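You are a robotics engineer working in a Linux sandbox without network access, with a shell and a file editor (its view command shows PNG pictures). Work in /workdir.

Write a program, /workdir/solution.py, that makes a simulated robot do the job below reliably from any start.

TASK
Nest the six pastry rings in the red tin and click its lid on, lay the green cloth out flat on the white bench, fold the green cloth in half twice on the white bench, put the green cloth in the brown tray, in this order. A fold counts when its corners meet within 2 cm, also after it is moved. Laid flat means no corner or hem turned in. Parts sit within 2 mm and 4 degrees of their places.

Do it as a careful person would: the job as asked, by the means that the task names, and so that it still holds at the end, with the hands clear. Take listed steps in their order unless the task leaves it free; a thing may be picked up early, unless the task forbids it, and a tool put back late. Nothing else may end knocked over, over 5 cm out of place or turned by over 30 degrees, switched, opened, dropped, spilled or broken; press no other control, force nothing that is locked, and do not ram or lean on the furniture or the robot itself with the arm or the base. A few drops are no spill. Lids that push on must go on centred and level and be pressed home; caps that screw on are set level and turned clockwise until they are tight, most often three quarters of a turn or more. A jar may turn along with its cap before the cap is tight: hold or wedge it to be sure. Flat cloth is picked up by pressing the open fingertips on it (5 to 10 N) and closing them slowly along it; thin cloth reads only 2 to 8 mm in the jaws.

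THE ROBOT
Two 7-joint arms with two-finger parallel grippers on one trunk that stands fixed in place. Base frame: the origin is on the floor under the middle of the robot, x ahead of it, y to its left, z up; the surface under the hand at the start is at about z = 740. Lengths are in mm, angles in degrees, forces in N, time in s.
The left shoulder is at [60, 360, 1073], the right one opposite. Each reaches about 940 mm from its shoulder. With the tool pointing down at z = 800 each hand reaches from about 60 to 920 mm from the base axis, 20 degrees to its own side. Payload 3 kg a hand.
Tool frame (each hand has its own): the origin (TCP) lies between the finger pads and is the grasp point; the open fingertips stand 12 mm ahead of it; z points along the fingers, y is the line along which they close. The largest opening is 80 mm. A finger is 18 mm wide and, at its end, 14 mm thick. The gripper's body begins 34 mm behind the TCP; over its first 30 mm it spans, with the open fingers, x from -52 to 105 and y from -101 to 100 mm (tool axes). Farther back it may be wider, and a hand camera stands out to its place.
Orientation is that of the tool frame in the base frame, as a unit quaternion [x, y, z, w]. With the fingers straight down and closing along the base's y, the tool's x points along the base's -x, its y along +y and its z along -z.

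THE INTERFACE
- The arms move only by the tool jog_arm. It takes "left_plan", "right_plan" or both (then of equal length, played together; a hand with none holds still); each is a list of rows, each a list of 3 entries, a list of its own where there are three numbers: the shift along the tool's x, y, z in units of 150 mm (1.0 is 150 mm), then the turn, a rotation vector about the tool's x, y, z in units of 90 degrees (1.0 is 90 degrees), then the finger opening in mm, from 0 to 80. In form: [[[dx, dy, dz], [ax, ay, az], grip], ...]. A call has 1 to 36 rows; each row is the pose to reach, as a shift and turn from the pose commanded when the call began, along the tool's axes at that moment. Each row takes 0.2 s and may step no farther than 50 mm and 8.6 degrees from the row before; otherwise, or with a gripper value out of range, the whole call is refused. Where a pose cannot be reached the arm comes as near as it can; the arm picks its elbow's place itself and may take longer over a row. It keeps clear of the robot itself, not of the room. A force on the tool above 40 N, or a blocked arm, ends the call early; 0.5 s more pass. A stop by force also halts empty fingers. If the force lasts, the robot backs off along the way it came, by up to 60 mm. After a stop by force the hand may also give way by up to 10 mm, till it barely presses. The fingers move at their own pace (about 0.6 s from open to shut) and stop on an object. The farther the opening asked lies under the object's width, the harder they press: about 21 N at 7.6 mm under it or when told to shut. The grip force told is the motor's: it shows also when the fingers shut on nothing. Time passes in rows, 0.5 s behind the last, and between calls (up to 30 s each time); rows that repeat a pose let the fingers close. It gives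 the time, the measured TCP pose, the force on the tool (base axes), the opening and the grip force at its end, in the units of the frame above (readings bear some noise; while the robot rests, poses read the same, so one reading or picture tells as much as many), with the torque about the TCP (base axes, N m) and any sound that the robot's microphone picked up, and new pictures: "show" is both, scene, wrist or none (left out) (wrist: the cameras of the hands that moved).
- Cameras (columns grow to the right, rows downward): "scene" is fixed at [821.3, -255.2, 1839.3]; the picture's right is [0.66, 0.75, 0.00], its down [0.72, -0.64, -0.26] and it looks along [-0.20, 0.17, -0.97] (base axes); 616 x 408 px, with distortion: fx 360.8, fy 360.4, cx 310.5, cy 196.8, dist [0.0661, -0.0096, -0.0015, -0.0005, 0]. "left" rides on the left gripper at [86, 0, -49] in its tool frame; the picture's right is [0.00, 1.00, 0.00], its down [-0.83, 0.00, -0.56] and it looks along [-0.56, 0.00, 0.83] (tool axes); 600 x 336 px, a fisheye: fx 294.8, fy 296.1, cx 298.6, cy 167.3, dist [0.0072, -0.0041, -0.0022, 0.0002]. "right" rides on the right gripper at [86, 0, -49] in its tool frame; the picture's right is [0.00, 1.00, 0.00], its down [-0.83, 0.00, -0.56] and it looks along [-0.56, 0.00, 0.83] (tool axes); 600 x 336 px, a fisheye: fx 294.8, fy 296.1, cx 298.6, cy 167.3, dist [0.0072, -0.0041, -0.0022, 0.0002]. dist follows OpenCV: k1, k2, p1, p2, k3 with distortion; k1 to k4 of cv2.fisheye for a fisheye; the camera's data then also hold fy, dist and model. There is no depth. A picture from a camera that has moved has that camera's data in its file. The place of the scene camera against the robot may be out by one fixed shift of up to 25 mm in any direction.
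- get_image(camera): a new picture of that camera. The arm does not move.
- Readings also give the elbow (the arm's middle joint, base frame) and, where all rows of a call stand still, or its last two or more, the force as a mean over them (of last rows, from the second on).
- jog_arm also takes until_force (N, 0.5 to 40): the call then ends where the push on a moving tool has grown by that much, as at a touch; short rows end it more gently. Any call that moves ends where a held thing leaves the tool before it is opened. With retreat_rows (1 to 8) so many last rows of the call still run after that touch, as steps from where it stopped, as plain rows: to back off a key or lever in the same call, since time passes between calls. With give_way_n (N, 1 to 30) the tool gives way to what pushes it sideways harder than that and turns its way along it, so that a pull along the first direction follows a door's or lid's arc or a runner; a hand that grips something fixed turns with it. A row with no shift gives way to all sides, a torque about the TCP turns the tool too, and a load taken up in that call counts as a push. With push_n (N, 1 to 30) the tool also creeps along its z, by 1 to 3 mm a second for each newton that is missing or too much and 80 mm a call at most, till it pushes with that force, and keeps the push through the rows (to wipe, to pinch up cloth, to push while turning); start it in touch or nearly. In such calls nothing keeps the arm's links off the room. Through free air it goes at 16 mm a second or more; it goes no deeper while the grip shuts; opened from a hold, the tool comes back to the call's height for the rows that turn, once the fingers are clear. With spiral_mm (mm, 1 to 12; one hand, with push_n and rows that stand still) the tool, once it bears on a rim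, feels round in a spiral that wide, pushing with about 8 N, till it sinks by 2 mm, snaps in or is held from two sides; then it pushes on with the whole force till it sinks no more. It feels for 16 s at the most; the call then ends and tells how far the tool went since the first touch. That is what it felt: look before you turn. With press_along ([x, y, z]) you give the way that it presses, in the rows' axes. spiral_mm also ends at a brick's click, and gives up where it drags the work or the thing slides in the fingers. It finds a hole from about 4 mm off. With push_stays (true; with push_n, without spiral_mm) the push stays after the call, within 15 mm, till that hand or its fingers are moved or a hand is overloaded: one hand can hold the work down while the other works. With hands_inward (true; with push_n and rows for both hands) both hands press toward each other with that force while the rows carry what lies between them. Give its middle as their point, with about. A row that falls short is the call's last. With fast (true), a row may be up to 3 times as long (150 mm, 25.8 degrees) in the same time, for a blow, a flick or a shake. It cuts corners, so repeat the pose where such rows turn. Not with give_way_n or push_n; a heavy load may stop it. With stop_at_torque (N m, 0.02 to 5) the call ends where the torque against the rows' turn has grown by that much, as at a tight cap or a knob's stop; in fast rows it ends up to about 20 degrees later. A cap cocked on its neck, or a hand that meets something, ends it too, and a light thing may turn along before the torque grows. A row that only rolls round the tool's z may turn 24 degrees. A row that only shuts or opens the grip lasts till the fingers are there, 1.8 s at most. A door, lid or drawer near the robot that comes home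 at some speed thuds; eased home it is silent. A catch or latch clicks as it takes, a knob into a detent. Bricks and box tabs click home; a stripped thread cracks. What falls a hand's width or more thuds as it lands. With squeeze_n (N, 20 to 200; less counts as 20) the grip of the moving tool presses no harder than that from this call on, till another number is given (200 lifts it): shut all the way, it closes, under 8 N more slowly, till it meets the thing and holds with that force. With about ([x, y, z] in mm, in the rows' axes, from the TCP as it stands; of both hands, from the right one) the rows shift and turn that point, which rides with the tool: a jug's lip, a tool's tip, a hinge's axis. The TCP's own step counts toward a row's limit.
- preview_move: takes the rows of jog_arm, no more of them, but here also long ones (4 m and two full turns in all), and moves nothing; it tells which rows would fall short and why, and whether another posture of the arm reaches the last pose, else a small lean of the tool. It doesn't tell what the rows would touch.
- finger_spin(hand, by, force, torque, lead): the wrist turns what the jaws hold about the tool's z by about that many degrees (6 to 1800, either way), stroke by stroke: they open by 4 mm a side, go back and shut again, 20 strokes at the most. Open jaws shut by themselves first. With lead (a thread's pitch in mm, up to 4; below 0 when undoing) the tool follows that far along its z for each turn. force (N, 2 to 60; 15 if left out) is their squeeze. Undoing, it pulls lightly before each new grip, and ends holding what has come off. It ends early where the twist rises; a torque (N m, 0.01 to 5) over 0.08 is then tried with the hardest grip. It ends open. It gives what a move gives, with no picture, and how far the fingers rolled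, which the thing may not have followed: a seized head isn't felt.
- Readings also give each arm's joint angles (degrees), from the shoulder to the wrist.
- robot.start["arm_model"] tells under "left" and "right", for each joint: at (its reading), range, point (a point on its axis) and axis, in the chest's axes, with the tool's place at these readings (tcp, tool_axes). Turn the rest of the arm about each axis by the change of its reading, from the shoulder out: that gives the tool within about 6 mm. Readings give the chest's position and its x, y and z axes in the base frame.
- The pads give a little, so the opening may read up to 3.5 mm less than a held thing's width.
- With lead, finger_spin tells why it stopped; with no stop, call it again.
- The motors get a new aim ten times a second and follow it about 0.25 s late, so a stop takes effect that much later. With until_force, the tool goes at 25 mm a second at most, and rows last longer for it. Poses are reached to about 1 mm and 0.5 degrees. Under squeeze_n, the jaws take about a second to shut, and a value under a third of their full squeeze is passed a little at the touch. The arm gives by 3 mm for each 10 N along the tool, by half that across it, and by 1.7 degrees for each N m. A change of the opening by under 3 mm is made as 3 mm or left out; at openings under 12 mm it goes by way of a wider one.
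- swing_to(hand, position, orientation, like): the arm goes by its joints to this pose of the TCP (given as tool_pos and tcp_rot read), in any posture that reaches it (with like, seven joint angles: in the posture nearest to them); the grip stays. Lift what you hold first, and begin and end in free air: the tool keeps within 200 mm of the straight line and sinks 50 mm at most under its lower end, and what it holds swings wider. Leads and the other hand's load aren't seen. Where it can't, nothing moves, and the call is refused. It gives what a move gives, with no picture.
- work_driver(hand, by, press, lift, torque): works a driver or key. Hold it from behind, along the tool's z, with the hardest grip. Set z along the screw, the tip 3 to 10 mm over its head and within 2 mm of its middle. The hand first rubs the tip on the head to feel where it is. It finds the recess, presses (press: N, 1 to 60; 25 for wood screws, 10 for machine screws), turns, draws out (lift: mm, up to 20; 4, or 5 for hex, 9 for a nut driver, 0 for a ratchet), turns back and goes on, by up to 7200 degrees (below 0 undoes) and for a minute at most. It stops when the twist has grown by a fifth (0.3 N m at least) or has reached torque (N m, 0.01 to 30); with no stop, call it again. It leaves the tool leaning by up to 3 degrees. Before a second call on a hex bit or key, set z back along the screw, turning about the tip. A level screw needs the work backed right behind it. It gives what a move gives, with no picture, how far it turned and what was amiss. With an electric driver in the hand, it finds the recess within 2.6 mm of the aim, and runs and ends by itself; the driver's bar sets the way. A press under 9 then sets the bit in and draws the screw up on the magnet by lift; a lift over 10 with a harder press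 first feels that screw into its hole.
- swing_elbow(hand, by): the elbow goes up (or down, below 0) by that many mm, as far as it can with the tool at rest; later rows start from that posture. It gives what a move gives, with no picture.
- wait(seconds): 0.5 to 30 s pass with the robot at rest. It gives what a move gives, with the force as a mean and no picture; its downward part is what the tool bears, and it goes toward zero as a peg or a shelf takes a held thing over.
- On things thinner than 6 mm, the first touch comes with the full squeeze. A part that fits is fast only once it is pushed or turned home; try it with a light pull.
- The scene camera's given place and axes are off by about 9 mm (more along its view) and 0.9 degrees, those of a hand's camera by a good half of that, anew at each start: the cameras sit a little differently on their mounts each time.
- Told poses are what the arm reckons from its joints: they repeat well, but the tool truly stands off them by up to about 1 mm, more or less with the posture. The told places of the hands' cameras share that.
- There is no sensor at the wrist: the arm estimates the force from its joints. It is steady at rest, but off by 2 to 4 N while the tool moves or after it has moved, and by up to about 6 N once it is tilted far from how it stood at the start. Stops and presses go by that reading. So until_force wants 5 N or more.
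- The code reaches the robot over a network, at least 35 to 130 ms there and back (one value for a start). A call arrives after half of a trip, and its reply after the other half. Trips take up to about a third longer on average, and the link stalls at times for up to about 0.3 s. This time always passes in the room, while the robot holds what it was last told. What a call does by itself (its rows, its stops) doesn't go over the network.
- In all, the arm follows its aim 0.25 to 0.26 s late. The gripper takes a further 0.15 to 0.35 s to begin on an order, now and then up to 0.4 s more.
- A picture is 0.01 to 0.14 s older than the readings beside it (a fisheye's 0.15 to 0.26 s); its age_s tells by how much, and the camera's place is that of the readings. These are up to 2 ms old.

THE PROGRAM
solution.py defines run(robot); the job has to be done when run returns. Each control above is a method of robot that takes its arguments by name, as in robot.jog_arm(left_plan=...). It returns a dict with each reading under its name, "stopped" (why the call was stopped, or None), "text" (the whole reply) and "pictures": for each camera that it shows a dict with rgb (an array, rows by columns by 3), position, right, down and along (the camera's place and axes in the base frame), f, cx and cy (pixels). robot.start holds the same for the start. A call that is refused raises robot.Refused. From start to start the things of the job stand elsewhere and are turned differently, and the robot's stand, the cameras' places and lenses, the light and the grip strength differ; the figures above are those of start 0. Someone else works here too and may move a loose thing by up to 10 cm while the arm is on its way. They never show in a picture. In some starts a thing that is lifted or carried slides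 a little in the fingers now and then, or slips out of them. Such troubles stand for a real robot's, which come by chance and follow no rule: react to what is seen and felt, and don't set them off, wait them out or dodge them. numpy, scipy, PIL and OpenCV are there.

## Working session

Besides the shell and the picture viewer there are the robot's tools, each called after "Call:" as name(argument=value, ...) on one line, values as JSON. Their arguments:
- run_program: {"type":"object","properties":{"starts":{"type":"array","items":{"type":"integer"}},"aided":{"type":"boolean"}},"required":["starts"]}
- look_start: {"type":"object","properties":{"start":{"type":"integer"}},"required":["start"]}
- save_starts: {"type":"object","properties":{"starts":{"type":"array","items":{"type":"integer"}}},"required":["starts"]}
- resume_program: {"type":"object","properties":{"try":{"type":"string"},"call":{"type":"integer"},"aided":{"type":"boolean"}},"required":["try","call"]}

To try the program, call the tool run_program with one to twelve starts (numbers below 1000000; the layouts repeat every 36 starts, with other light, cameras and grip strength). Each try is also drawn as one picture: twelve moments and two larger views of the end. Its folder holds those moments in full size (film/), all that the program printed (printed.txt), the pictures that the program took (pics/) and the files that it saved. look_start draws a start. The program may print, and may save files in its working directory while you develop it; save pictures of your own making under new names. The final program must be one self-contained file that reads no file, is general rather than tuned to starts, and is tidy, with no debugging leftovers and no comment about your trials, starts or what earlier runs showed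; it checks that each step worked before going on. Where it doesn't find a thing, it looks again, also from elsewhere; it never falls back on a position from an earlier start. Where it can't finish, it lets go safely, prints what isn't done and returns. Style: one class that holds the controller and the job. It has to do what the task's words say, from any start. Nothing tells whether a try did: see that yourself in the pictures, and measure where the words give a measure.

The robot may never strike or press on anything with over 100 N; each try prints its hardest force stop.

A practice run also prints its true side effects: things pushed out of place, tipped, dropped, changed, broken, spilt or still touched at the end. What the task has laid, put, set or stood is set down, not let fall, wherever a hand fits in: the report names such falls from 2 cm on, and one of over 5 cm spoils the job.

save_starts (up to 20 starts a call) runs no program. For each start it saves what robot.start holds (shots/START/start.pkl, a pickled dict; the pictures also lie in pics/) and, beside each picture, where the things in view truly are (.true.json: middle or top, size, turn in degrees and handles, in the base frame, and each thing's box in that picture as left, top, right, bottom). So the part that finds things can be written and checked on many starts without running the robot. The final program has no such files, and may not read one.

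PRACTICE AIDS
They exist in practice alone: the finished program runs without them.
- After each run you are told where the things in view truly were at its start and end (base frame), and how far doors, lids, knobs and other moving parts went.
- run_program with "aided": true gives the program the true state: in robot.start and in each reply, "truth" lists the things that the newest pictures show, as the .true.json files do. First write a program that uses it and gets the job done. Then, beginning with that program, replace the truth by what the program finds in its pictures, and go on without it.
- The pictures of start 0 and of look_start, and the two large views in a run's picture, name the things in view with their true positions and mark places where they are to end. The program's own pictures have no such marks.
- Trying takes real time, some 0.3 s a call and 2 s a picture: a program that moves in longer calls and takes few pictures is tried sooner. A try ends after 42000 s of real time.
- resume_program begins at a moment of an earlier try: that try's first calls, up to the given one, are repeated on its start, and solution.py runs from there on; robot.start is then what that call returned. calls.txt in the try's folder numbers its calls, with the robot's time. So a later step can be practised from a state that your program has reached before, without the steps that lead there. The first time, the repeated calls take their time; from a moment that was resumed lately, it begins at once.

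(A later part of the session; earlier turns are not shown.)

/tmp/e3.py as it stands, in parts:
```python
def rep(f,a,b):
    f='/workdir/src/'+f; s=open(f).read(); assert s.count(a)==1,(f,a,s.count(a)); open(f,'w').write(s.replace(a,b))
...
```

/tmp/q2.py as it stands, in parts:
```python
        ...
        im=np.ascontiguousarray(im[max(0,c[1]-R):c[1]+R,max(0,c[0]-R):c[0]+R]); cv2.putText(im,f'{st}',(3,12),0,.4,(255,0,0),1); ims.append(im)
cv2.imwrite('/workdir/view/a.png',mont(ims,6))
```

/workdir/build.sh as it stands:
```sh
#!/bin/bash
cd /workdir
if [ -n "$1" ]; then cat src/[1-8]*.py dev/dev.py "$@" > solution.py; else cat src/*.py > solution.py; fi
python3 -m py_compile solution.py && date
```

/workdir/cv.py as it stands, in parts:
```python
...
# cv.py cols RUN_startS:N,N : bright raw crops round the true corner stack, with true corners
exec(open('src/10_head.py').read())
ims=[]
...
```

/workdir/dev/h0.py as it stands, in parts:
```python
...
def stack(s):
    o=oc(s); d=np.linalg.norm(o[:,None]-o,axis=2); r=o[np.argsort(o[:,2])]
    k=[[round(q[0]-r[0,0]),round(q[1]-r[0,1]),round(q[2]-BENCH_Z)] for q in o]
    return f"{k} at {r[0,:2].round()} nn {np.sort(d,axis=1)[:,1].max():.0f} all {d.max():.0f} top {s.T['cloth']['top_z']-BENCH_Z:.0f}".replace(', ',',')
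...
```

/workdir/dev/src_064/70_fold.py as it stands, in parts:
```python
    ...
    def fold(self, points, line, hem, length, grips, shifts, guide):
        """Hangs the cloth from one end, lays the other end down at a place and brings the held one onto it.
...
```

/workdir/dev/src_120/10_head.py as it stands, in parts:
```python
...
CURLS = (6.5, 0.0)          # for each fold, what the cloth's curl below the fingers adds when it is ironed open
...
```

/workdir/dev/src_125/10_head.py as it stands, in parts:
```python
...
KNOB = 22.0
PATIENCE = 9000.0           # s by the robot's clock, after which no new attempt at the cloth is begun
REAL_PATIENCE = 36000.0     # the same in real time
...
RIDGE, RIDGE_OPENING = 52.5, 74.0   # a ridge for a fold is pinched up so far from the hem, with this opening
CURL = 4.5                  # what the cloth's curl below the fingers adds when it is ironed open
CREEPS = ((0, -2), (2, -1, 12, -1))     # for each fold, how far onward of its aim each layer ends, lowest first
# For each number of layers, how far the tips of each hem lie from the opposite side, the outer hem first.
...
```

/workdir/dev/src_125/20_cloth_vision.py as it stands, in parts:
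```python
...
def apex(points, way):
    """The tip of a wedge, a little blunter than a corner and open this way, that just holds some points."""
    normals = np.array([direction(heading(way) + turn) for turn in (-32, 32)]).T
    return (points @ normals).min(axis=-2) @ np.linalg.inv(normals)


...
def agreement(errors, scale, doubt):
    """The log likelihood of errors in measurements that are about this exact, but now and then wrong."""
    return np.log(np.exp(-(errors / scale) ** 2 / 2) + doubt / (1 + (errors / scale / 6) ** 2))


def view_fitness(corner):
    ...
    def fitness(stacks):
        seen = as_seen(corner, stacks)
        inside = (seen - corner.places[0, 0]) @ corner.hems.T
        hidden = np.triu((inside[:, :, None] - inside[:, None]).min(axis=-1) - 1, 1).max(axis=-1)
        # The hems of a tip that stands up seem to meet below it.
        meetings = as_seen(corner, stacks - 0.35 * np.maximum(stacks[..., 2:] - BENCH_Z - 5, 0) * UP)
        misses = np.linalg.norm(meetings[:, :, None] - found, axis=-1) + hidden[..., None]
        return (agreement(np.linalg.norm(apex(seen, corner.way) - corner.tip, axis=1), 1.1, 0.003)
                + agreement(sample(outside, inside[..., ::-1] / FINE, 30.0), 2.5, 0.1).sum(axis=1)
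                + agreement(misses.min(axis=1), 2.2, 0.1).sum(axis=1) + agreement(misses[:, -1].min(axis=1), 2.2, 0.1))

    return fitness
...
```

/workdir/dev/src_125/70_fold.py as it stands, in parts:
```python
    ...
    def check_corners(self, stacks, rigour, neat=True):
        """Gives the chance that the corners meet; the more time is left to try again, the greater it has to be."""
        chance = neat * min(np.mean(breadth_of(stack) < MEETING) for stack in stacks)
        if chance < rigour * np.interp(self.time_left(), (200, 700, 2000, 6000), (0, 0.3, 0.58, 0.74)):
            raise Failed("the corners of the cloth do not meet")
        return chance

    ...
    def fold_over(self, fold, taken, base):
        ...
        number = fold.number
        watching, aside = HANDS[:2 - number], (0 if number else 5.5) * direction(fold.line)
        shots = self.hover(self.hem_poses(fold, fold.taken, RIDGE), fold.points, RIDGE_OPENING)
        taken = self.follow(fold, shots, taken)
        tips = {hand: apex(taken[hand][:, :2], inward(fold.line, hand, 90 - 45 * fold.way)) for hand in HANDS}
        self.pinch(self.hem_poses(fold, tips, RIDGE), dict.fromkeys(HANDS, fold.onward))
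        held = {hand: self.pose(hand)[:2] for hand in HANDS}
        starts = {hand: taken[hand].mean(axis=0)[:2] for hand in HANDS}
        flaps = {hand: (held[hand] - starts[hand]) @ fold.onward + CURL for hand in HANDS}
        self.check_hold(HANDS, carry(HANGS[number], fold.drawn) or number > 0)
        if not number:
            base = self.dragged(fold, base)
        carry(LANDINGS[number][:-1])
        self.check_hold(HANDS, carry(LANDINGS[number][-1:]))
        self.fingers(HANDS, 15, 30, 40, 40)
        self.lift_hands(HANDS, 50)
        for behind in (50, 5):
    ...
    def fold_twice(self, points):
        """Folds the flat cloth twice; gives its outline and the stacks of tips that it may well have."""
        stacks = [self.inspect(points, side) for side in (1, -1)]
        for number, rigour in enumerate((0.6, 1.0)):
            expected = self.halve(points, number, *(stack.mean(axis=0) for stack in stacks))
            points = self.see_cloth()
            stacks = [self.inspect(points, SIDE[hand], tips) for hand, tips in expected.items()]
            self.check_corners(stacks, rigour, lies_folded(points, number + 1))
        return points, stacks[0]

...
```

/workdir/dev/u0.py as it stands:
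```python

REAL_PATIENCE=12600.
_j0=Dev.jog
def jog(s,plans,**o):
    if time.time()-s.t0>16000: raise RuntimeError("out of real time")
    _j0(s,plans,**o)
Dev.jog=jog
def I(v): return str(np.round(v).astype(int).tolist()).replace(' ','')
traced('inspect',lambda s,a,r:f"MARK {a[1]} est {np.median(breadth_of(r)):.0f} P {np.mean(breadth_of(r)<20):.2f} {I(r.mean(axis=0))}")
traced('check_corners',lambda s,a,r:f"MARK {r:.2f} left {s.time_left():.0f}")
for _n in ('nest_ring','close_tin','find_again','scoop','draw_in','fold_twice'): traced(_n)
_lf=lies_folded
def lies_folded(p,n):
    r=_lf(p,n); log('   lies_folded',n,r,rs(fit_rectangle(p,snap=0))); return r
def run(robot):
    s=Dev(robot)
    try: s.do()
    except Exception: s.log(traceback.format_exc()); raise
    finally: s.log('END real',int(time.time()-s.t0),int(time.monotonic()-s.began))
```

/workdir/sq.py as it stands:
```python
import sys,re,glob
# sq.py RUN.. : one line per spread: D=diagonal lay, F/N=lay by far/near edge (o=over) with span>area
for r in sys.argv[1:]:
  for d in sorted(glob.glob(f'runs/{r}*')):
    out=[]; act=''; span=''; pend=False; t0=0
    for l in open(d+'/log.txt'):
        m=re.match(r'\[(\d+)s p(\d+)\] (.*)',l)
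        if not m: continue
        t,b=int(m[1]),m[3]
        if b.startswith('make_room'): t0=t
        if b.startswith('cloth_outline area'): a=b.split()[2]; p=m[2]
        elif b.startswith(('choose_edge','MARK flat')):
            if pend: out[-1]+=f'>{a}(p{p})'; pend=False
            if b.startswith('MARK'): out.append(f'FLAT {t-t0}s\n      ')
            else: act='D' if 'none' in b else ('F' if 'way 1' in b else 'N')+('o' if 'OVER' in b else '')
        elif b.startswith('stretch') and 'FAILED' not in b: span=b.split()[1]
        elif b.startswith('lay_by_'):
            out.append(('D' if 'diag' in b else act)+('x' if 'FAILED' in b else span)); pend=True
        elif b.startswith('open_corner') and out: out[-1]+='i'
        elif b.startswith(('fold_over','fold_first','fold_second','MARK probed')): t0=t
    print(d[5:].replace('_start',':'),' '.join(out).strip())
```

```bash
cd /workdir && head -4 /tmp/e2.py > /tmp/e3.py && cat >> /tmp/e3.py <<'E'
V,F,H='20_cloth_vision.py','70_fold.py','10_head.py'
rep(H,"CURL = 4.5                  # what the cloth's curl below the fingers adds when it is ironed open","CURLS = (4.5, 1.5)          # for each fold, what the cloth's curl below the fingers adds when it is ironed open")
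rep(H,"(2, -1, 12, -1))","(1, -1, 10, -1))")
rep(F,"@ fold.onward + CURL for","@ fold.onward + CURLS[number] for")
rep(V,"""                + agreement(misses.min(axis=1), 2.2, 0.1).sum(axis=1) + agreement(misses[:, -1].min(axis=1), 2.2, 0.1))
""","""                + agreement(misses.min(axis=1), 2.2, 0.1).sum(axis=1) + agreement(unseen[:, -1], 2.2, 0.1)
                + agreement(unseen[:, :-1], 3.0, 0.5).sum(axis=1))
""")
rep(V,"""        return (agreement(np.linalg.norm(apex(seen""","""        unseen = (hidden <= 0) * misses.min(axis=2)
        return (agreement(np.linalg.norm(apex(seen""")
rep(F,"(200, 700, 2000, 6000), (0, 0.3, 0.58, 0.74))","(250, 2000, 4000, 7000), (0, 0.38, 0.55, 0.66))")
rep(F,"""        \"\"\"Folds the flat cloth twice; gives its outline and the stacks of tips that it may well have.\"\"\"
""","""        \"\"\"Folds the flat cloth twice; gives its outline and the stacks of tips that it may well have.

        The height of the tips counts only after the second fold, which presses the first one flat.
        \"\"\"
""")
rep(F,"self.check_corners(stacks, rigour, lies","self.check_corners([stack[..., :2 + number] for stack in stacks], rigour, lies")
E
python3 /tmp/e3.py; sed -i 's/^C=.*/C=[(238,135,[[661,-170,746],[664,-165,747],[670,-168,749],[676,-160,755]]),(246,124,[[665,-182,746],[661,-189,747],[642,-196,749],[646,-194,757]])]/; s/mont(ims,6)/mont(ims,3)/; s/R=130/R=200/' /tmp/q2.py; python3 /tmp/q2.py; (for n in 2 1; do OMP_NUM_THREADS=1 timeout 60 python3 /tmp/k7.py $n | cut -c1-1500 & done; wait); sed -n '/1423s p126. check_corners/,$p' runs/125_start238/log.txt | grep -v "^ *$" | cut -c1-170
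```

```text
nan nan []
144 11/10/1.00  144 17/17/0.95  147 3/6/0.99  147 9/9/1.00  148 23/22/0.15  148 17/19/0.81  150 53/54/0.00m  150 28/28/0.08  152 10/7/1.00  152 68/65/0.00m  153 9/10/1.00  153 7/11/1.00  154 13/12/0.99  154 11/9/1.00  157 19/19/0.64  157 25/23/0.00  165 6/6/0.99  165 33/32/0.00  173 9/9/1.00  173 22/24/0.06  180 23/19/0.84  180 42/44/0.00  180 5/9/0.99  180 10/13/0.97  181 5/9/0.99  181 25/16/0.98  183 21/22/0.08  183 16/16/0.91  186 12/14/0.83  186 21/32/0.00  187 24/21/0.29  187 17/18/0.99  188 15/14/1.00  188 9/8/1.00  192 14/14/1.00  192 3/8/0.99  192 14/14/0.99  192 11/13/1.00  195 6/9/0.99  195 19/15/0.96  195 24/25/0.27  195 7/9/1.00  197 17/21/0.35  197 14/13/1.00  199 19/22/0.07  199 10/13/0.96  199 12/21/0.41  199 28/27/0.00m  0.077151875 [[1.3, 1.1, 1.1], [1.4, 1.1, 1.6]] [[0,0,0,3,0,-2,-5,-10,0,-50,0,-5,-3,2,0,2,0,-1,1,-2,0,-14,4,-2,2,-3,-25,-12,-1,-5,1,2,-2,3,1,1,1,-5,-1,1,-14,-2,-2,-1,2,6,3,-1]]
[1423s p126] check_corners MARK 0.58 left 1412
[1423s p126] fold_twice 
[1431s p127] find_tray mid [ 519.6 -510.3] ax -0 L [317.9 316.7] B [247.3 246.1] rough 6 blunt 9 true None
[1450s p128] find_tray mid [ 741.6 -301.3] ax 90 L [316.7 315.7] B [247.  247.9] rough 6 blunt 9 true None
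[1450s p128] slide_tray 
[1452s p129] cloth_outline area 46 (433,-106 a106 b2) (615,-111 a81 b6) (619,139 a84 b4) (437,133 a92 b7)
      mid [526.   13.6] ax 89 L [238.8 250.5] B [181.4 182.3] rough 8 blunt 4
[1462s p130] touch right z 754.5 Fz 2
[1466s p130] pinch right [595.5 -83.1 755.9  88.9  -0.1  15.4] Fz 7 gap 4.2
[1466s p130] scoop 
[1474s p130] draw_in 
[1482s p131] cloth_outline area 45 (644,-406 a91 b4) (820,-422 a90 b3) (844,-175 a83 b5) (664,-164 a91 b8)
      mid [ 741.9 -290.2] ax 86 L [247.8 249.8] B [186.  176.8] rough 5 blunt 8
[1483s p132] cloth_outline area 45 (645,-407 a91 b4) (821,-423 a88 b3) (845,-178 a85 b5) (664,-164 a90 b7)
      mid [ 743.7 -292.9] ax 85 L [245.7 243.7] B [181.4 176.1] rough 7 blunt 4
[1483s p132] stow 
[1490s p135] inspect right MARK 1 est 22 P 0.28 [[661,-170,742],[664,-165,743],[670,-168,745],[676,-160,751]]
[1490s p135] check_corners MARK 0.28 left 1364
[1497s p136] find_tray mid [ 741.9 -301.3] ax 89 L [317.  315.5] B [248.1 247.7] rough 6 blunt 9 true None
[1515s p137] find_tray mid [ 518.6 -509.9] ax -0 L [318.  316.6] B [247.8 246. ] rough 6 blunt 10 true None
[1515s p137] slide_tray 
[1532s p138] slide_tin [502.9 194.3 740. ]
[1534s p138] END real 6750 6750
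numpy/_core/fromnumeric.py:3860: RuntimeWarning: Mean of empty slice.
  return _methods._mean(a, axis=axis, dtype=dtype,
numpy/_core/_methods.py:144: RuntimeWarning: invalid value encountered in scalar divide
  ret = ret.dtype.type(ret / rcount)
```

View /workdir/view/a.png

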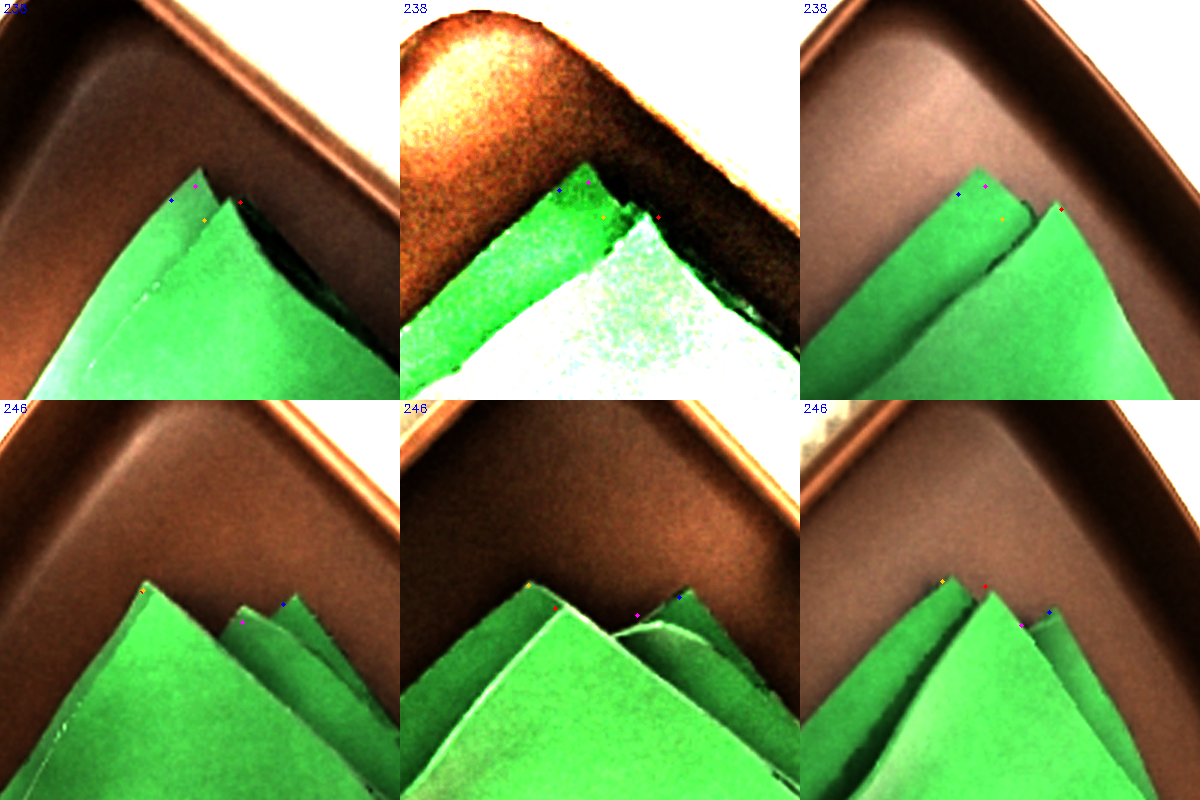

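```bash
cd /workdir && sed -i 's/^PATIENCE = 9000.0           #/PATIENCE = 12000.0          #/' src/10_head.py && sed -i 's/^REAL_PATIENCE=12600./REAL_PATIENCE=5200.\nDev.limit=1e9/; s/s.t0>16000/s.t0>7100/' dev/u0.py && grep -n "limit\|raise RuntimeError" dev/dev.py dev/cd.py dev/u0.py && ./build.sh && cp solution.py dev/final_126.py && rm -rf dev/src_126 && cp -r src dev/src_126 && awk 'length>120' solution.py; (timeout 60 python3 /tmp/m8.py "[(370,-60,0,88)]" 2>&1 | tail -8 | cut -c1-200); ./build.sh dev/cd.py dev/u0.py; (cd /tmp && cat /tmp/m9.py | head -5 | cut -c1-200); (timeout 60 python3 /tmp/m9.py "[(370,-60,0,88)]" 2>&1 | tail -5 | cut -c1-200)
```

```text
dev/cd.py:89:    if s.state['clock']>getattr(s,'limit',1500): raise RuntimeError('dev time limit')
dev/u0.py:3:Dev.limit=1e9
dev/u0.py:6:    if time.time()-s.t0>7100: raise RuntimeError("out of real time")
time left 11945.0
  chance 0.995 [430. 138. 428. 139.]
  chance 0.989 [431. 135. 741. 430. 137. 742. 428. 139. 744. 429. 139. 746.]
   view right [ 744. -177.  811.  -47.   27.    0.] 38 818
   view right [ 639. -184.  811.  -47.   27.   -0.] 92 818
   view right [ 625. -288.  811.  -47.   27.    0.] 112 818
  chance 0.98 [ 641. -187.  742.  639. -185.  743.  638. -183.  744.  638. -183.  747.]
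 time 221.79999999999995 bad 0 []
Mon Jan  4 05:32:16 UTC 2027
m=open("/workdir/dev/mock.py").read()
exec(m); np.set_printoptions(precision=0,suppress=True); globals()["mapimg"]=lambda *a:None; Dev.last=None
pic=pickle.load(open('/workdir/shots/10/start.pkl','rb'))['pictures']['left']
def render(s,h):
    pose=s.pose(h); A=tool_axes(pose); p=dict(pic,position=pose[:3]+A@CAMERA,right=A@[0,1,0],down=A@[-.829,0,-.559],along=A@[-.559,0,.829],rgb=np.full((336,600,3),200,np.uint8))
   view right [ 744. -177.  811.  -47.   27.    0.] 38 818
   view right [ 639. -184.  811.  -47.   27.   -0.] 92 818
   view right [ 625. -288.  811.  -47.   27.    0.] 112 818
  chance 0.98 [ 641. -187.  742.  639. -185.  743.  638. -183.  744.  638. -183.  747.]
 time 221.79999999999995 bad 0 []
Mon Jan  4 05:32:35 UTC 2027
```

Call:
run_program(starts=[248,249,250,251,252,253,254,255,256,257])

```text
start 248: the program ran to its end; ended at 1280 s after 609 calls; force stops 1, the hardest at 58 N; side effects: none; picture: runs/126_start248/film.png
truly, at the start (base frame, mm): red tin middle [625.0, 221.0, 750.0], turned -68.0 degrees; purple pastry ring middle [596.0, 68.0, 755.0], turned 8.0 degrees; green pastry ring middle [457.0, 199.0, 755.0], turned -23.0 degrees; yellow pastry ring middle [425.0, 344.0, 755.0], turned 176.0 degrees; orange pastry ring middle [516.0, 24.0, 755.0], turned -161.0 degrees; pink pastry ring middle [562.0, 342.0, 755.0], turned -117.0 degrees; teal pastry ring middle [820.0, 82.0, 755.0], turned 106.0 degrees; red tin lid middle [831.0, 212.0, 764.0], turned 76.0 degrees; green cloth middle [663.0, -116.0, 758.0], its own corners [[558.0, -31.0, 741.0], [666.0, -45.0, 741.0], [713.0, -121.0, 763.0], [613.0, -232.0, 741.0]], 26% lying open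; white bench top [710.0, -110.0, 740.0], turned -90.0 degrees; shift tray top [570.0, -510.0, 744.0], turned -90.0 degrees; brown tray middle [570.0, -510.0, 755.0], turned -90.0 degrees
truly, at the end (base frame, mm): red tin middle [626.0, 220.0, 750.0], turned -68.0 degrees; red tin lid middle [626.0, 220.0, 774.0], turned 73.0 degrees; green cloth middle [515.0, 20.0, 745.0], its own corners [[659.0, -49.0, 741.0], [459.0, -276.0, 761.0], [693.0, 128.0, 752.0], [389.0, 299.0, 741.0]], 55% lying open; white bench top [710.0, -110.0, 740.0], turned -90.0 degrees; shift tray top [570.0, -510.0, 744.0], turned -90.0 degrees; brown tray middle [570.0, -510.0, 755.0], turned -90.0 degrees
Not done: folding the cloth and putting it in the tray, because no time is left to lay the cloth flat again.

start 249: the program ran to its end; ended at 1336 s after 628 calls; force stops 0; side effects: none; picture: runs/126_start249/film.png
truly, at the start (base frame, mm): red tin middle [708.0, 102.0, 750.0], turned -107.0 degrees; purple pastry ring middle [460.0, 306.0, 755.0], turned -98.0 degrees; green pastry ring middle [636.0, 347.0, 755.0], turned -150.0 degrees; yellow pastry ring middle [726.0, 373.0, 755.0], turned -133.0 degrees; orange pastry ring middle [457.0, 470.0, 755.0], turned -74.0 degrees; pink pastry ring middle [445.0, 115.0, 755.0], turned -66.0 degrees; teal pastry ring middle [608.0, 133.0, 755.0], turned 83.0 degrees; red tin lid middle [724.0, 204.0, 764.0], turned -3.0 degrees; green cloth middle [633.0, -114.0, 762.0], its own corners [[583.0, 3.0, 741.0], [685.0, -64.0, 741.0], [709.0, -104.0, 749.0], [570.0, -204.0, 758.0]], 20% lying open; white bench top [710.0, -60.0, 740.0], turned -90.0 degrees; shift tray top [570.0, -460.0, 744.0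], turned -90.0 degrees; brown tray middle [570.0, -460.0, 755.0], turned -90.0 degrees
truly, at the end (base frame, mm): red tin middle [708.0, 103.0, 750.0], turned -107.0 degrees; red tin lid middle [708.0, 103.0, 774.0], turned 22.0 degrees; green cloth middle [501.0, 23.0, 746.0], its own corners [[672.0, -101.0, 757.0], [445.0, -171.0, 741.0], [647.0, 58.0, 741.0], [464.0, 322.0, 755.0]], 49% lying open; white bench top [710.0, -60.0, 740.0], turned -90.0 degrees; shift tray top [570.0, -460.0, 744.0], turned -90.0 degrees; brown tray middle [570.0, -460.0, 755.0], turned -90.0 degrees
Not done: folding the cloth and putting it in the tray, because no time is left to lay the cloth flat again.

start 250: the program ran to its end; ended at 1393 s after 709 calls; force stops 0; side effects: none; picture: runs/126_start250/film.png
truly, at the start (base frame, mm): red tin middle [855.0, 346.0, 750.0], turned 123.0 degrees; purple pastry ring middle [621.0, 238.0, 755.0], turned -74.0 degrees; green pastry ring middle [529.0, 224.0, 755.0], turned 101.0 degrees; yellow pastry ring middle [667.0, 365.0, 755.0], turned -126.0 degrees; orange pastry ring middle [562.0, 441.0, 755.0], turned 145.0 degrees; pink pastry ring middle [829.0, 188.0, 755.0], turned -25.0 degrees; teal pastry ring middle [760.0, 92.0, 755.0], turned 125.0 degrees; red tin lid middle [624.0, 99.0, 764.0], turned -16.0 degrees; green cloth middle [648.0, -116.0, 761.0], its own corners [[624.0, 10.0, 741.0], [712.0, -60.0, 741.0], [728.0, -142.0, 752.0], [573.0, -98.0, 741.0]], 22% lying open; white bench top [810.0, -60.0, 740.0], turned -90.0 degrees; shift tray top [670.0, -460.0, 744.0], turned -90.0 degrees
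truly, at the end (base frame, mm): red tin middle [857.0, 346.0, 750.0], turned 124.0 degrees; red tin lid middle [857.0, 346.0, 774.0], turned 11.0 degrees; green cloth middle [661.0, 79.0, 742.0], its own corners [[492.0, -176.0, 748.0], [822.0, -136.0, 771.0], [833.0, 319.0, 741.0], [480.0, 313.0, 741.0]], 97% lying open; white bench top [810.0, -60.0, 740.0], turned -90.0 degrees; shift tray top [670.0, -460.0, 744.0], turned -90.0 degrees; brown tray middle [670.0, -460.0, 755.0], turned -90.0 degrees
Not done: folding the cloth and putting it in the tray, because no time is left to lay the cloth flat again.

start 251: the program ran to its end; ended at 817 s after 428 calls; force stops 0; side effects: none; picture: runs/126_start251/film.png
truly, at the start (base frame, mm): red tin middle [689.0, 497.0, 750.0], turned 40.0 degrees; purple pastry ring middle [746.0, 297.0, 755.0], turned -64.0 degrees; green pastry ring middle [566.0, 472.0, 755.0], turned 162.0 degrees; yellow pastry ring middle [573.0, 300.0, 755.0], turned -31.0 degrees; orange pastry ring middle [481.0, 263.0, 755.0], turned -83.0 degrees; pink pastry ring middle [489.0, 97.0, 755.0], turned -126.0 degrees; teal pastry ring middle [558.0, 238.0, 755.0], turned -48.0 degrees; red tin lid middle [776.0, 175.0, 764.0], turned -114.0 degrees; green cloth middle [719.0, -46.0, 760.0], its own corners [[651.0, 74.0, 741.0], [751.0, 13.0, 741.0], [761.0, -91.0, 769.0], [665.0, -155.0, 745.0]], 25% lying open; white bench top [760.0, -10.0, 740.0], turned -90.0 degrees; shift tray top [620.0, -410.0, 744.0], turned -90.0 degrees; brown tray middle [620.0, -410.0, 755.0], turned -90.0 degrees
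truly, at the end (base frame, mm): red tin middle [690.0, 498.0, 750.0], turned 40.0 degrees; red tin lid middle [690.0, 498.0, 774.0], turned -90.0 degrees; green cloth middle [617.0, -416.0, 748.0], its own corners [[739.0, -332.0, 750.0], [742.0, -342.0, 751.0], [748.0, -347.0, 749.0], [728.0, -340.0, 763.0]], 26% lying open; white bench top [760.0, -10.0, 740.0], turned -90.0 degrees; shift tray top [618.0, -413.0, 744.0], turned -91.0 degrees; brown tray middle [618.0, -413.0, 755.0], turned -91.0 degrees
Not done well: the corners of the folded cloth seem to lie over 2 cm apart.

start 252: the program ran to its end; ended at 1234 s after 585 calls; force stops 0; side effects: none; picture: runs/126_start252/film.png
truly, at the start (base frame, mm): red tin middle [758.0, 290.0, 750.0], turned 90.0 degrees; purple pastry ring middle [674.0, 141.0, 755.0], turned -95.0 degrees; green pastry ring middle [564.0, 266.0, 755.0], turned -78.0 degrees; yellow pastry ring middle [674.0, 215.0, 755.0], turned -176.0 degrees; orange pastry ring middle [638.0, 368.0, 755.0], turned 144.0 degrees; pink pastry ring middle [596.0, 96.0, 755.0], turned -117.0 degrees; teal pastry ring middle [813.0, 147.0, 755.0], turned 23.0 degrees; red tin lid middle [882.0, 378.0, 764.0], turned 97.0 degrees; green cloth middle [783.0, -53.0, 759.0], its own corners [[732.0, 78.0, 741.0], [824.0, 4.0, 741.0], [826.0, -106.0, 766.0], [685.0, -154.0, 741.0]], 25% lying open; white bench top [810.0, -10.0, 740.0], turned -90.0 degrees; shift tray top [670.0, -410.0, 744.0], turned -90.0 degrees; brown tray middle [670.0, -410.0, 755.0], turned -90.0 degrees
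truly, at the end (base frame, mm): red tin middle [757.0, 290.0, 750.0], turned 90.0 degrees; red tin lid middle [757.0, 290.0, 774.0], turned -121.0 degrees; green cloth middle [575.0, 36.0, 745.0], its own corners [[758.0, 142.0, 742.0], [447.0, 308.0, 747.0], [751.0, -31.0, 741.0], [513.0, -246.0, 762.0]], 55% lying open; white bench top [810.0, -10.0, 740.0], turned -90.0 degrees; shift tray top [671.0, -411.0, 744.0], turned -90.0 degrees; brown tray middle [671.0, -411.0, 755.0], turned -90.0 degrees
Not done: folding the cloth and putting it in the tray, because no time is left to lay the cloth flat again.

start 253: the program ran to its end; ended at 1307 s after 615 calls; force stops 0; side effects: none; picture: runs/126_start253/film.png
truly, at the start (base frame, mm): red tin middle [543.0, 410.0, 750.0], turned 8.0 degrees; purple pastry ring middle [760.0, 410.0, 755.0], turned 100.0 degrees; green pastry ring middle [421.0, 362.0, 755.0], turned 22.0 degrees; yellow pastry ring middle [361.0, 105.0, 755.0], turned 134.0 degrees; orange pastry ring middle [458.0, 464.0, 755.0], turned -160.0 degrees; pink pastry ring middle [665.0, 227.0, 755.0], turned -110.0 degrees; teal pastry ring middle [630.0, 283.0, 755.0], turned -17.0 degrees; red tin lid middle [593.0, 184.0, 764.0], turned 89.0 degrees; green cloth middle [646.0, -40.0, 761.0], its own corners [[577.0, 75.0, 741.0], [681.0, 11.0, 741.0], [690.0, -53.0, 761.0], [586.0, -132.0, 741.0]], 22% lying open; white bench top [660.0, -10.0, 740.0], turned -90.0 degrees; shift tray top [520.0, -410.0, 744.0], turned -90.0 degrees; brown tray middle [520.0, -410.0, 755.0], turned -90.0 degrees
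truly, at the end (base frame, mm): red tin middle [543.0, 411.0, 750.0], turned 8.0 degrees; red tin lid middle [543.0, 411.0, 774.0], turned 112.0 degrees; green cloth middle [503.0, 72.0, 745.0], its own corners [[428.0, -234.0, 752.0], [665.0, -10.0, 762.0], [473.0, 372.0, 744.0], [645.0, 163.0, 755.0]], 49% lying open; white bench top [660.0, -10.0, 740.0], turned -90.0 degrees; shift tray top [520.0, -410.0, 744.0], turned -90.0 degrees; brown tray middle [520.0, -410.0, 755.0], turned -90.0 degrees
Not done: folding the cloth and putting it in the tray, because no time is left to lay the cloth flat again.

start 254: the program ran to its end; ended at 1021 s after 527 calls; force stops 0; side effects: none; picture: runs/126_start254/film.png
truly, at the start (base frame, mm): red tin middle [715.0, 245.0, 750.0], turned 105.0 degrees; purple pastry ring middle [713.0, 379.0, 755.0], turned -5.0 degrees; green pastry ring middle [658.0, 91.0, 755.0], turned -176.0 degrees; yellow pastry ring middle [704.0, 484.0, 755.0], turned 20.0 degrees; orange pastry ring middle [573.0, 330.0, 755.0], turned -91.0 degrees; pink pastry ring middle [531.0, 128.0, 755.0], turned -32.0 degrees; teal pastry ring middle [776.0, 333.0, 755.0], turned -62.0 degrees; red tin lid middle [821.0, 197.0, 764.0], turned 88.0 degrees; green cloth middle [741.0, -102.0, 760.0], its own corners [[642.0, -7.0, 741.0], [759.0, -34.0, 741.0], [800.0, -105.0, 771.0], [659.0, -190.0, 747.0]], 25% lying open; white bench top [810.0, -60.0, 740.0], turned -90.0 degrees; shift tray top [670.0, -460.0, 744.0], turned -90.0 degrees
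truly, at the end (base frame, mm): red tin middle [717.0, 246.0, 750.0], turned 105.0 degrees; red tin lid middle [717.0, 246.0, 774.0], turned 91.0 degrees; green cloth middle [674.0, -468.0, 748.0], its own corners [[797.0, -389.0, 753.0], [795.0, -382.0, 760.0], [790.0, -395.0, 755.0], [800.0, -390.0, 745.0]], 26% lying open; white bench top [810.0, -60.0, 740.0], turned -90.0 degrees; shift tray top [672.0, -460.0, 744.0], turned -90.0 degrees; brown tray middle [672.0, -460.0, 755.0], turned -90.0 degrees

start 255: the program ran to its end; ended at 1215 s after 593 calls; force stops 0; side effects: none; picture: runs/126_start255/film.png
truly, at the start (base frame, mm): red tin middle [410.0, 461.0, 750.0], turned -104.0 degrees; purple pastry ring middle [531.0, 240.0, 755.0], turned -14.0 degrees; green pastry ring middle [450.0, 291.0, 755.0], turned -79.0 degrees; yellow pastry ring middle [682.0, 117.0, 755.0], turned 57.0 degrees; orange pastry ring middle [556.0, 416.0, 755.0], turned -167.0 degrees; pink pastry ring middle [541.0, 111.0, 755.0], turned -13.0 degrees; teal pastry ring middle [413.0, 180.0, 755.0], turned -114.0 degrees; red tin lid middle [680.0, 442.0, 764.0], turned -102.0 degrees; green cloth middle [624.0, -99.0, 760.0], its own corners [[585.0, 38.0, 741.0], [671.0, -35.0, 741.0], [664.0, -166.0, 780.0], [544.0, -212.0, 741.0]], 30% lying open; white bench top [660.0, -60.0, 740.0], turned -90.0 degrees; shift tray top [520.0, -460.0, 744.0], turned -90.0 degrees; brown tray middle [520.0, -460.0, 755.0], turned -90.0 degrees
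truly, at the end (base frame, mm): red tin middle [411.0, 463.0, 750.0], turned -104.0 degrees; red tin lid middle [411.0, 463.0, 774.0], turned -92.0 degrees; green cloth middle [597.0, 71.0, 742.0], its own corners [[773.0, 321.0, 741.0], [423.0, 306.0, 752.0], [419.0, -176.0, 746.0], [751.0, -139.0, 744.0]], 96% lying open; white bench top [660.0, -60.0, 740.0], turned -90.0 degrees; shift tray top [520.0, -460.0, 744.0], turned -90.0 degrees; brown tray middle [520.0, -460.0, 755.0], turned -90.0 degrees
Not done: folding the cloth and putting it in the tray, because no time is left to lay the cloth flat again.

start 256: the program ran to its end; ended at 1234 s after 573 calls; force stops 1, the hardest at 45 N; side effects: none; picture: runs/126_start256/film.png
truly, at the start (base frame, mm): red tin middle [618.0, 480.0, 750.0], turned 134.0 degrees; purple pastry ring middle [632.0, 147.0, 755.0], turned -34.0 degrees; green pastry ring middle [385.0, 407.0, 755.0], turned 132.0 degrees; yellow pastry ring middle [452.0, 533.0, 755.0], turned -52.0 degrees; orange pastry ring middle [597.0, 351.0, 755.0], turned 101.0 degrees; pink pastry ring middle [788.0, 358.0, 755.0], turned -115.0 degrees; teal pastry ring middle [478.0, 226.0, 755.0], turned 70.0 degrees; red tin lid middle [742.0, 254.0, 764.0], turned -171.0 degrees; green cloth middle [630.0, -8.0, 761.0], its own corners [[556.0, 103.0, 741.0], [654.0, 51.0, 741.0], [678.0, -43.0, 760.0], [614.0, -95.0, 777.0]], 21% lying open; white bench top [660.0, -10.0, 740.0], turned -90.0 degrees; shift tray top [520.0, -410.0, 744.0], turned -90.0 degrees
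truly, at the end (base frame, mm): red tin middle [618.0, 479.0, 750.0], turned 134.0 degrees; red tin lid middle [618.0, 479.0, 774.0], turned -152.0 degrees; green cloth middle [618.0, 39.0, 762.0], its own corners [[718.0, 120.0, 741.0], [515.0, 69.0, 741.0], [603.0, 48.0, 756.0], [573.0, 11.0, 755.0]], 16% lying open; white bench top [660.0, -10.0, 740.0], turned -90.0 degrees; shift tray top [520.0, -410.0, 744.0], turned -90.0 degrees; brown tray middle [520.0, -410.0, 755.0], turned -90.0 degrees
Not done: folding the cloth and putting it in the tray, because no time is left to lay the cloth flat again.

start 257: the program ran to its end; ended at 1340 s after 608 calls; force stops 0; side effects: none; picture: runs/126_start257/film.png
truly, at the start (base frame, mm): red tin middle [686.0, 161.0, 750.0], turned -125.0 degrees; purple pastry ring middle [553.0, 509.0, 755.0], turned -86.0 degrees; green pastry ring middle [464.0, 144.0, 755.0], turned -155.0 degrees; yellow pastry ring middle [595.0, 280.0, 755.0], turned -42.0 degrees; orange pastry ring middle [669.0, 356.0, 755.0], turned 99.0 degrees; pink pastry ring middle [409.0, 461.0, 755.0], turned 69.0 degrees; teal pastry ring middle [597.0, 408.0, 755.0], turned 66.0 degrees; red tin lid middle [521.0, 381.0, 764.0], turned -179.0 degrees; green cloth middle [550.0, -39.0, 758.0], its own corners [[471.0, 78.0, 741.0], [584.0, 30.0, 741.0], [589.0, -35.0, 779.0], [497.0, -158.0, 754.0]], 26% lying open; white bench top [660.0, -10.0, 740.0], turned -90.0 degrees; shift tray top [520.0, -410.0, 744.0], turned -90.0 degrees; brown tray middle [520.0, -410.0, 755.0], turned -90.0 degrees
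truly, at the end (base frame, mm): red tin middle [687.0, 163.0, 750.0], turned -125.0 degrees; red tin lid middle [687.0, 163.0, 774.0], turned 154.0 degrees; green cloth middle [524.0, 49.0, 744.0], its own corners [[438.0, 353.0, 745.0], [649.0, 133.0, 741.0], [449.0, -257.0, 741.0], [634.0, -30.0, 741.0]], 56% lying open; white bench top [660.0, -10.0, 740.0], turned -90.0 degrees; shift tray top [520.0, -410.0, 744.0], turned -90.0 degrees; brown tray middle [520.0, -410.0, 755.0], turned -90.0 degrees
Not done: folding the cloth and putting it in the tray, because no time is left to lay the cloth flat again.
```

```bash
cd /workdir && ./build.sh && cmp solution.py dev/final_126.py && echo TIDY; python3 sq.py 126; for d in runs/126_start*; do echo == $d; grep "MARK\|FAILED\|stow\|lies_folded\|END real\|spread" $d/log.txt | grep -v "est 0 P\|fold_twice FAILED" | cut -c1-150; done; python3 - <<'E'
import numpy as np
for n,c in ((251,[[739,-332,750],[742,-342,751],[748,-347,749],[728,-340,763]]),(254,[[797,-389,753],[795,-382,760],[790,-395,755],[800,-390,745]])):
    c=np.array(c,float); print(n,np.linalg.norm(c[:,None]-c,axis=2).max().round(1))
E
grep -B3 -A2 "  ! .*[4-9][0-9] N" runs/126_start248/log.txt runs/126_start256/log.txt | cut -c1-220 | head -30
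```

```text
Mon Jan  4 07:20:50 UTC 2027
TIDY
126:248 D535>100(p53) F409>155(p59) N432>90(p81) D565>97(p85) F430>90(p109) D565
126:249 D538>97(p52) F412i>162(p59) Fo432>140(p62) F433>88(p84) Dx D503
126:250 D564>91(p62) F388>44(p91) D539>96(p96) F403i>170(p102) Fo431>144(p105) F403i>166(p118) N432
126:251 D565>100(p49) F431
126:252 D565>100(p51) F409>46(p90) Dx D537
126:253 D565>98(p46) F412ii>45(p77) D564>97(p81) F388i>159(p88) Fo403>143(p91) D549
126:254 D565>94(p50) F407i>163(p56) Fo431i>150(p60) F432
126:255 D564>101(p53) F431>88(p77) Dx D564>78(p89) F383ii>161(p97) N432
126:256 D564>98(p46) F412>46(p76) Dx Dx
126:257 D564>97(p49) F432i>157(p56) Fo431>141(p59) F431>48(p87) Dx>27(p91) D564
== runs/126_start248
[612s p63] spread 
[722s p77] inspect MARK 1 est 20 P 0.48 [[420,149,741],[418,130,747]]
[732s p80] inspect MARK -1 est 19 P 0.72 [[772,135,742],[763,122,751]]
   lies_folded 1 False mid [592.7  15.7] ax -2 L [360.2 357.9] B [249.9 254.5] rough 7 blunt 7
[732s p80] check_corners FAILED the corners of the cloth do not meet
[941s p91] spread 
[1054s p105] inspect MARK 1 est 14 P 1.00 [[442,174,741],[442,162,745]]
[1064s p108] inspect MARK -1 est 24 P 0.00 [[787,140,741],[785,117,747]]
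   lies_folded 1 False mid [601.3  30.1] ax -6 L [362.2 355.1] B [255.6 246. ] rough 7 blunt 9
[1064s p108] check_corners FAILED the corners of the cloth do not meet
[1249s p114] spread FAILED no time is left to lay the cloth flat again
[1280s p116] END real 5258 5258
== runs/126_start249
[269s p41] close_tin FAILED the lid slipped
[708s p66] spread 
[822s p80] inspect MARK 1 est 33 P 0.00 [[418,133,741],[416,102,753]]
[831s p83] inspect MARK -1 est 32 P 0.07 [[771,131,742],[745,134,753]]
   lies_folded 1 True mid [591.4   9.6] ax 0 L [360.6 359.2] B [243.3 244.6] rough 6 blunt 7
[831s p83] check_corners FAILED the corners of the cloth do not meet
[1144s p94] lay_by_diagonal FAILED the cloth is tangled
[1299s p98] spread FAILED no time is left to lay the cloth flat again
[1336s p100] END real 6129 6129
== runs/126_start250
[613s p67] spread 
[724s p81] inspect MARK 1 est 16 P 1.00 [[498,103,741],[510,104,744]]
[737s p84] inspect MARK -1 est 5 P 0.99 [[850,85,741],[850,84,745]]
   lies_folded 1 True mid [669.6 -26.7] ax -4 L [359.  354.5] B [243.1 241.9] rough 4 blunt 6
[737s p84] check_corners MARK 1.00 left 908
[822s p90] inspect MARK 1 est 29 P 0.01 [[492,111,741],[500,105,743],[489,110,745],[502,102,765]]
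   lies_folded 2 True mid [566.2 -17.4] ax 86 L [247.7 248.1] B [182.4 179.3] rough 4 blunt 6
[822s p90] check_corners FAILED the corners of the cloth do not meet
[1253s p108] spread 
[1287s p116] fold_over FAILED the hands did not get to the cloth
[1363s p120] spread FAILED no time is left to lay the cloth flat again
[1393s p122] END real 5461 5461
== runs/126_start251
[508s p55] spread 
[614s p69] inspect MARK 1 est 13 P 1.00 [[460,141,742],[461,136,753]]
[624s p72] inspect MARK -1 est 12 P 1.00 [[812,105,742],[806,111,750]]
   lies_folded 1 True mid [621.4   0.3] ax -6 L [358.9 357.1] B [247.5 243. ] rough 5 blunt 5
[624s p72] check_corners MARK 1.00 left 978
[713s p78] inspect MARK 1 est 17 P 0.65 [[468,133,742],[468,129,743],[465,142,745],[474,138,751]]
   lies_folded 2 True mid [530.4   5.4] ax 80 L [249.4 247.1] B [181.8 181.4] rough 3 blunt 4
[713s p78] check_corners MARK 0.65 left 737
[771s p83] stow 
[778s p86] inspect right MARK 1 est 23 P 0.17 [[640,-219,742],[640,-220,744],[628,-213,746],[635,-221,759]]
[778s p86] check_corners MARK 0.17 left 641
[817s p89] END real 2975 2975
== runs/126_start252
[510s p56] spread 
[626s p70] inspect MARK 1 est 15 P 0.94 [[488,119,742],[495,111,752]]
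[637s p73] inspect MARK -1 est 18 P 0.77 [[844,95,741],[832,92,754]]
   lies_folded 1 True mid [657.7 -16. ] ax -4 L [358.1 361.3] B [245.2 243.9] rough 3 blunt 6
[637s p73] check_corners MARK 0.99 left 1051
[719s p79] inspect MARK 1 est 23 P 0.18 [[492,127,742],[487,122,743],[495,117,746],[500,117,760]]
   lies_folded 2 True mid [559.4  -7.1] ax 84 L [247.1 249.4] B [186.  178.1] rough 4 blunt 9
[719s p79] check_corners MARK 0.18 left 784
[776s p84] stow 
[783s p87] inspect right MARK 1 est 31 P 0.01 [[680,-205,742],[677,-210,744],[683,-211,747],[691,-218,768]]
[783s p87] check_corners FAILED the corners of the cloth do not meet
[1088s p99] lay_by_diagonal FAILED the cloth is tangled
[1198s p102] spread FAILED no time is left to lay the cloth flat again
[1234s p104] END real 5750 5750
== runs/126_start253
[535s p53] spread 
[653s p67] inspect MARK 1 est 21 P 0.18 [[431,178,742],[439,160,749]]
[663s p70] inspect MARK -1 est 10 P 1.00 [[783,137,741],[779,133,749]]
   lies_folded 1 True mid [593.7  34.3] ax -7 L [360.7 352.4] B [246.  246.3] rough 3 blunt 4
[663s p70] check_corners MARK 0.53 left 929
[744s p76] inspect MARK 1 est 25 P 0.04 [[439,181,741],[441,161,743],[423,171,744],[433,166,757]]
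   lies_folded 2 True mid [497.6  44.5] ax 82 L [251.  244.5] B [188.  181.3] rough 8 blunt 13
[744s p76] check_corners FAILED the corners of the cloth do not meet
[1274s p95] spread FAILED no time is left to lay the cloth flat again
[1307s p97] END real 5699 5699
== runs/126_start254
[704s p64] spread 
[817s p78] inspect MARK 1 est 8 P 1.00 [[473,73,742],[475,72,749]]
[827s p81] inspect MARK -1 est 15 P 1.00 [[815,111,742],[823,108,747]]
   lies_folded 1 True mid [659.5 -32. ] ax 6 L [360.7 356.3] B [248.1 245.7] rough 5 blunt 5
[827s p81] check_corners MARK 1.00 left 648
[912s p87] inspect MARK 1 est 17 P 0.69 [[484,70,742],[480,71,745],[475,73,747],[474,70,755]]
   lies_folded 2 True mid [571.3 -41.7] ax -86 L [246.7 247.6] B [181.5 182.7] rough 3 blunt 5
[912s p87] check_corners MARK 0.69 left 484
[971s p92] stow 
[978s p95] inspect right MARK 1 est 19 P 0.54 [[735,-229,742],[730,-226,744],[724,-226,747],[728,-230,757]]
[978s p95] check_corners MARK 0.54 left 424
[1021s p98] END real 3754 3754
== runs/126_start255
[510s p59] spread 
[620s p73] inspect MARK 1 est 17 P 0.96 [[460,119,743],[451,111,746]]
[630s p76] inspect MARK -1 est 35 P 0.00 [[802,136,742],[769,129,753]]
   lies_folded 1 True mid [632.7   3.8] ax 4 L [359.2 364.1] B [243.4 247.3] rough 7 blunt 10
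[630s p76] check_corners FAILED the corners of the cloth do not meet
[918s p87] lay_by_diagonal FAILED the cloth is tangled
[1188s p99] spread FAILED no time is left to lay the cloth flat again
[1215s p101] END real 5442 5442
== runs/126_start256
[477s p52] spread 
[587s p66] inspect MARK 1 est 11 P 1.00 [[448,162,742],[448,156,751]]
[597s p69] inspect MARK -1 est 10 P 1.00 [[801,138,742],[800,134,750]]
   lies_folded 1 True mid [614.4  26.2] ax -4 L [358.1 357.6] B [246.1 245.3] rough 4 blunt 2
[597s p69] check_corners MARK 1.00 left 1032
[684s p75] inspect MARK 1 est 21 P 0.29 [[461,163,741],[459,150,743],[444,155,744],[455,154,757]]
   lies_folded 2 False mid [522.5  29.1] ax 83 L [250.1 247.7] B [192.6 182.8] rough 7 blunt 9
[684s p75] check_corners FAILED the corners of the cloth do not meet
[999s p86] lay_by_diagonal FAILED the cloth is tangled
[1201s p92] lay_by_diagonal FAILED the cloth is tangled
[1201s p92] spread FAILED no time is left to lay the cloth flat again
[1234s p94] END real 6092 6092
== runs/126_start257
[783s p63] spread 
[900s p77] inspect MARK 1 est 10 P 1.00 [[443,139,742],[447,140,751]]
[910s p80] inspect MARK -1 est 6 P 1.00 [[795,136,742],[796,133,747]]
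   lies_folded 1 True mid [615.4  15.9] ax -1 L [360.8 359.4] B [244.4 245.4] rough 3 blunt 5
[910s p80] check_corners MARK 1.00 left 437
[1000s p86] inspect MARK 1 est 50 P 0.00 [[407,118,741],[422,117,743],[435,127,745],[452,139,749]]
   lies_folded 2 False mid [504.6   6.8] ax -90 L [262.4 253.6] B [181.1 198.9] rough 17 blunt 19
[1000s p86] check_corners FAILED the corners of the cloth do not meet
[1086s p89] trail FAILED the cloth slipped
[1086s p89] lay_by_diagonal FAILED the cloth slipped
[1309s p96] spread FAILED no time is left to lay the cloth flat again
[1340s p98] END real 5978 5978
251 25.4
254 17.7
runs/126_start248/log.txt-[541s p61] touch right z 754.1 Fz 3
runs/126_start248/log.txt-[545s p61] pinch right [ 468.9 -135.4  754.    48.7    0.1   -0.3] Fz 6 gap 2.3
runs/126_start248/log.txt-[552s p61] touch left z 754.4 Fz 1
runs/126_start248/log.txt:[558s p61]   ! stopped in row 12 (left hand): the force on the tool passed its limit at 58 N (the readings are from after the stop); the commanded pose is now the measured one
runs/126_start248/log.txt-[558s p61] pinch left [470.1 300.6 754.1 -55.8  -0.1  -0.1] Fz 5 gap 2.5
runs/126_start248/log.txt-[571s p61] stretch 432 gaps 2.5 2.3 F [-1.4 -1.3 -0.6] [-2.8  1.  -0.2]
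--
runs/126_start256/log.txt-[764s p78] touch left z 758.2 Fz 1
runs/126_start256/log.txt-[768s p78]   ! stopped in row 8 (left hand): the held thing left the tool; the commanded pose is now the measured one
runs/126_start256/log.txt-[768s p78] pinch left [557.3  21.9 759.  -92.8  -0.4   0.4] Fz 2 gap 12.2
runs/126_start256/log.txt:[773s p78]   ! stopped in row 3 (left hand): the force on the tool passed its limit at 45 N (the readings are from after the stop); the commanded pose is now the measured one
runs/126_start256/log.txt-[788s p78] trail left 602 gap 3.0
runs/126_start256/log.txt-[792s p79] cloth_outline area 41 (528,233 a105 b4) (663,155 a82 b4) (665,496 a82 b2) (517,485 a79 b2)
```

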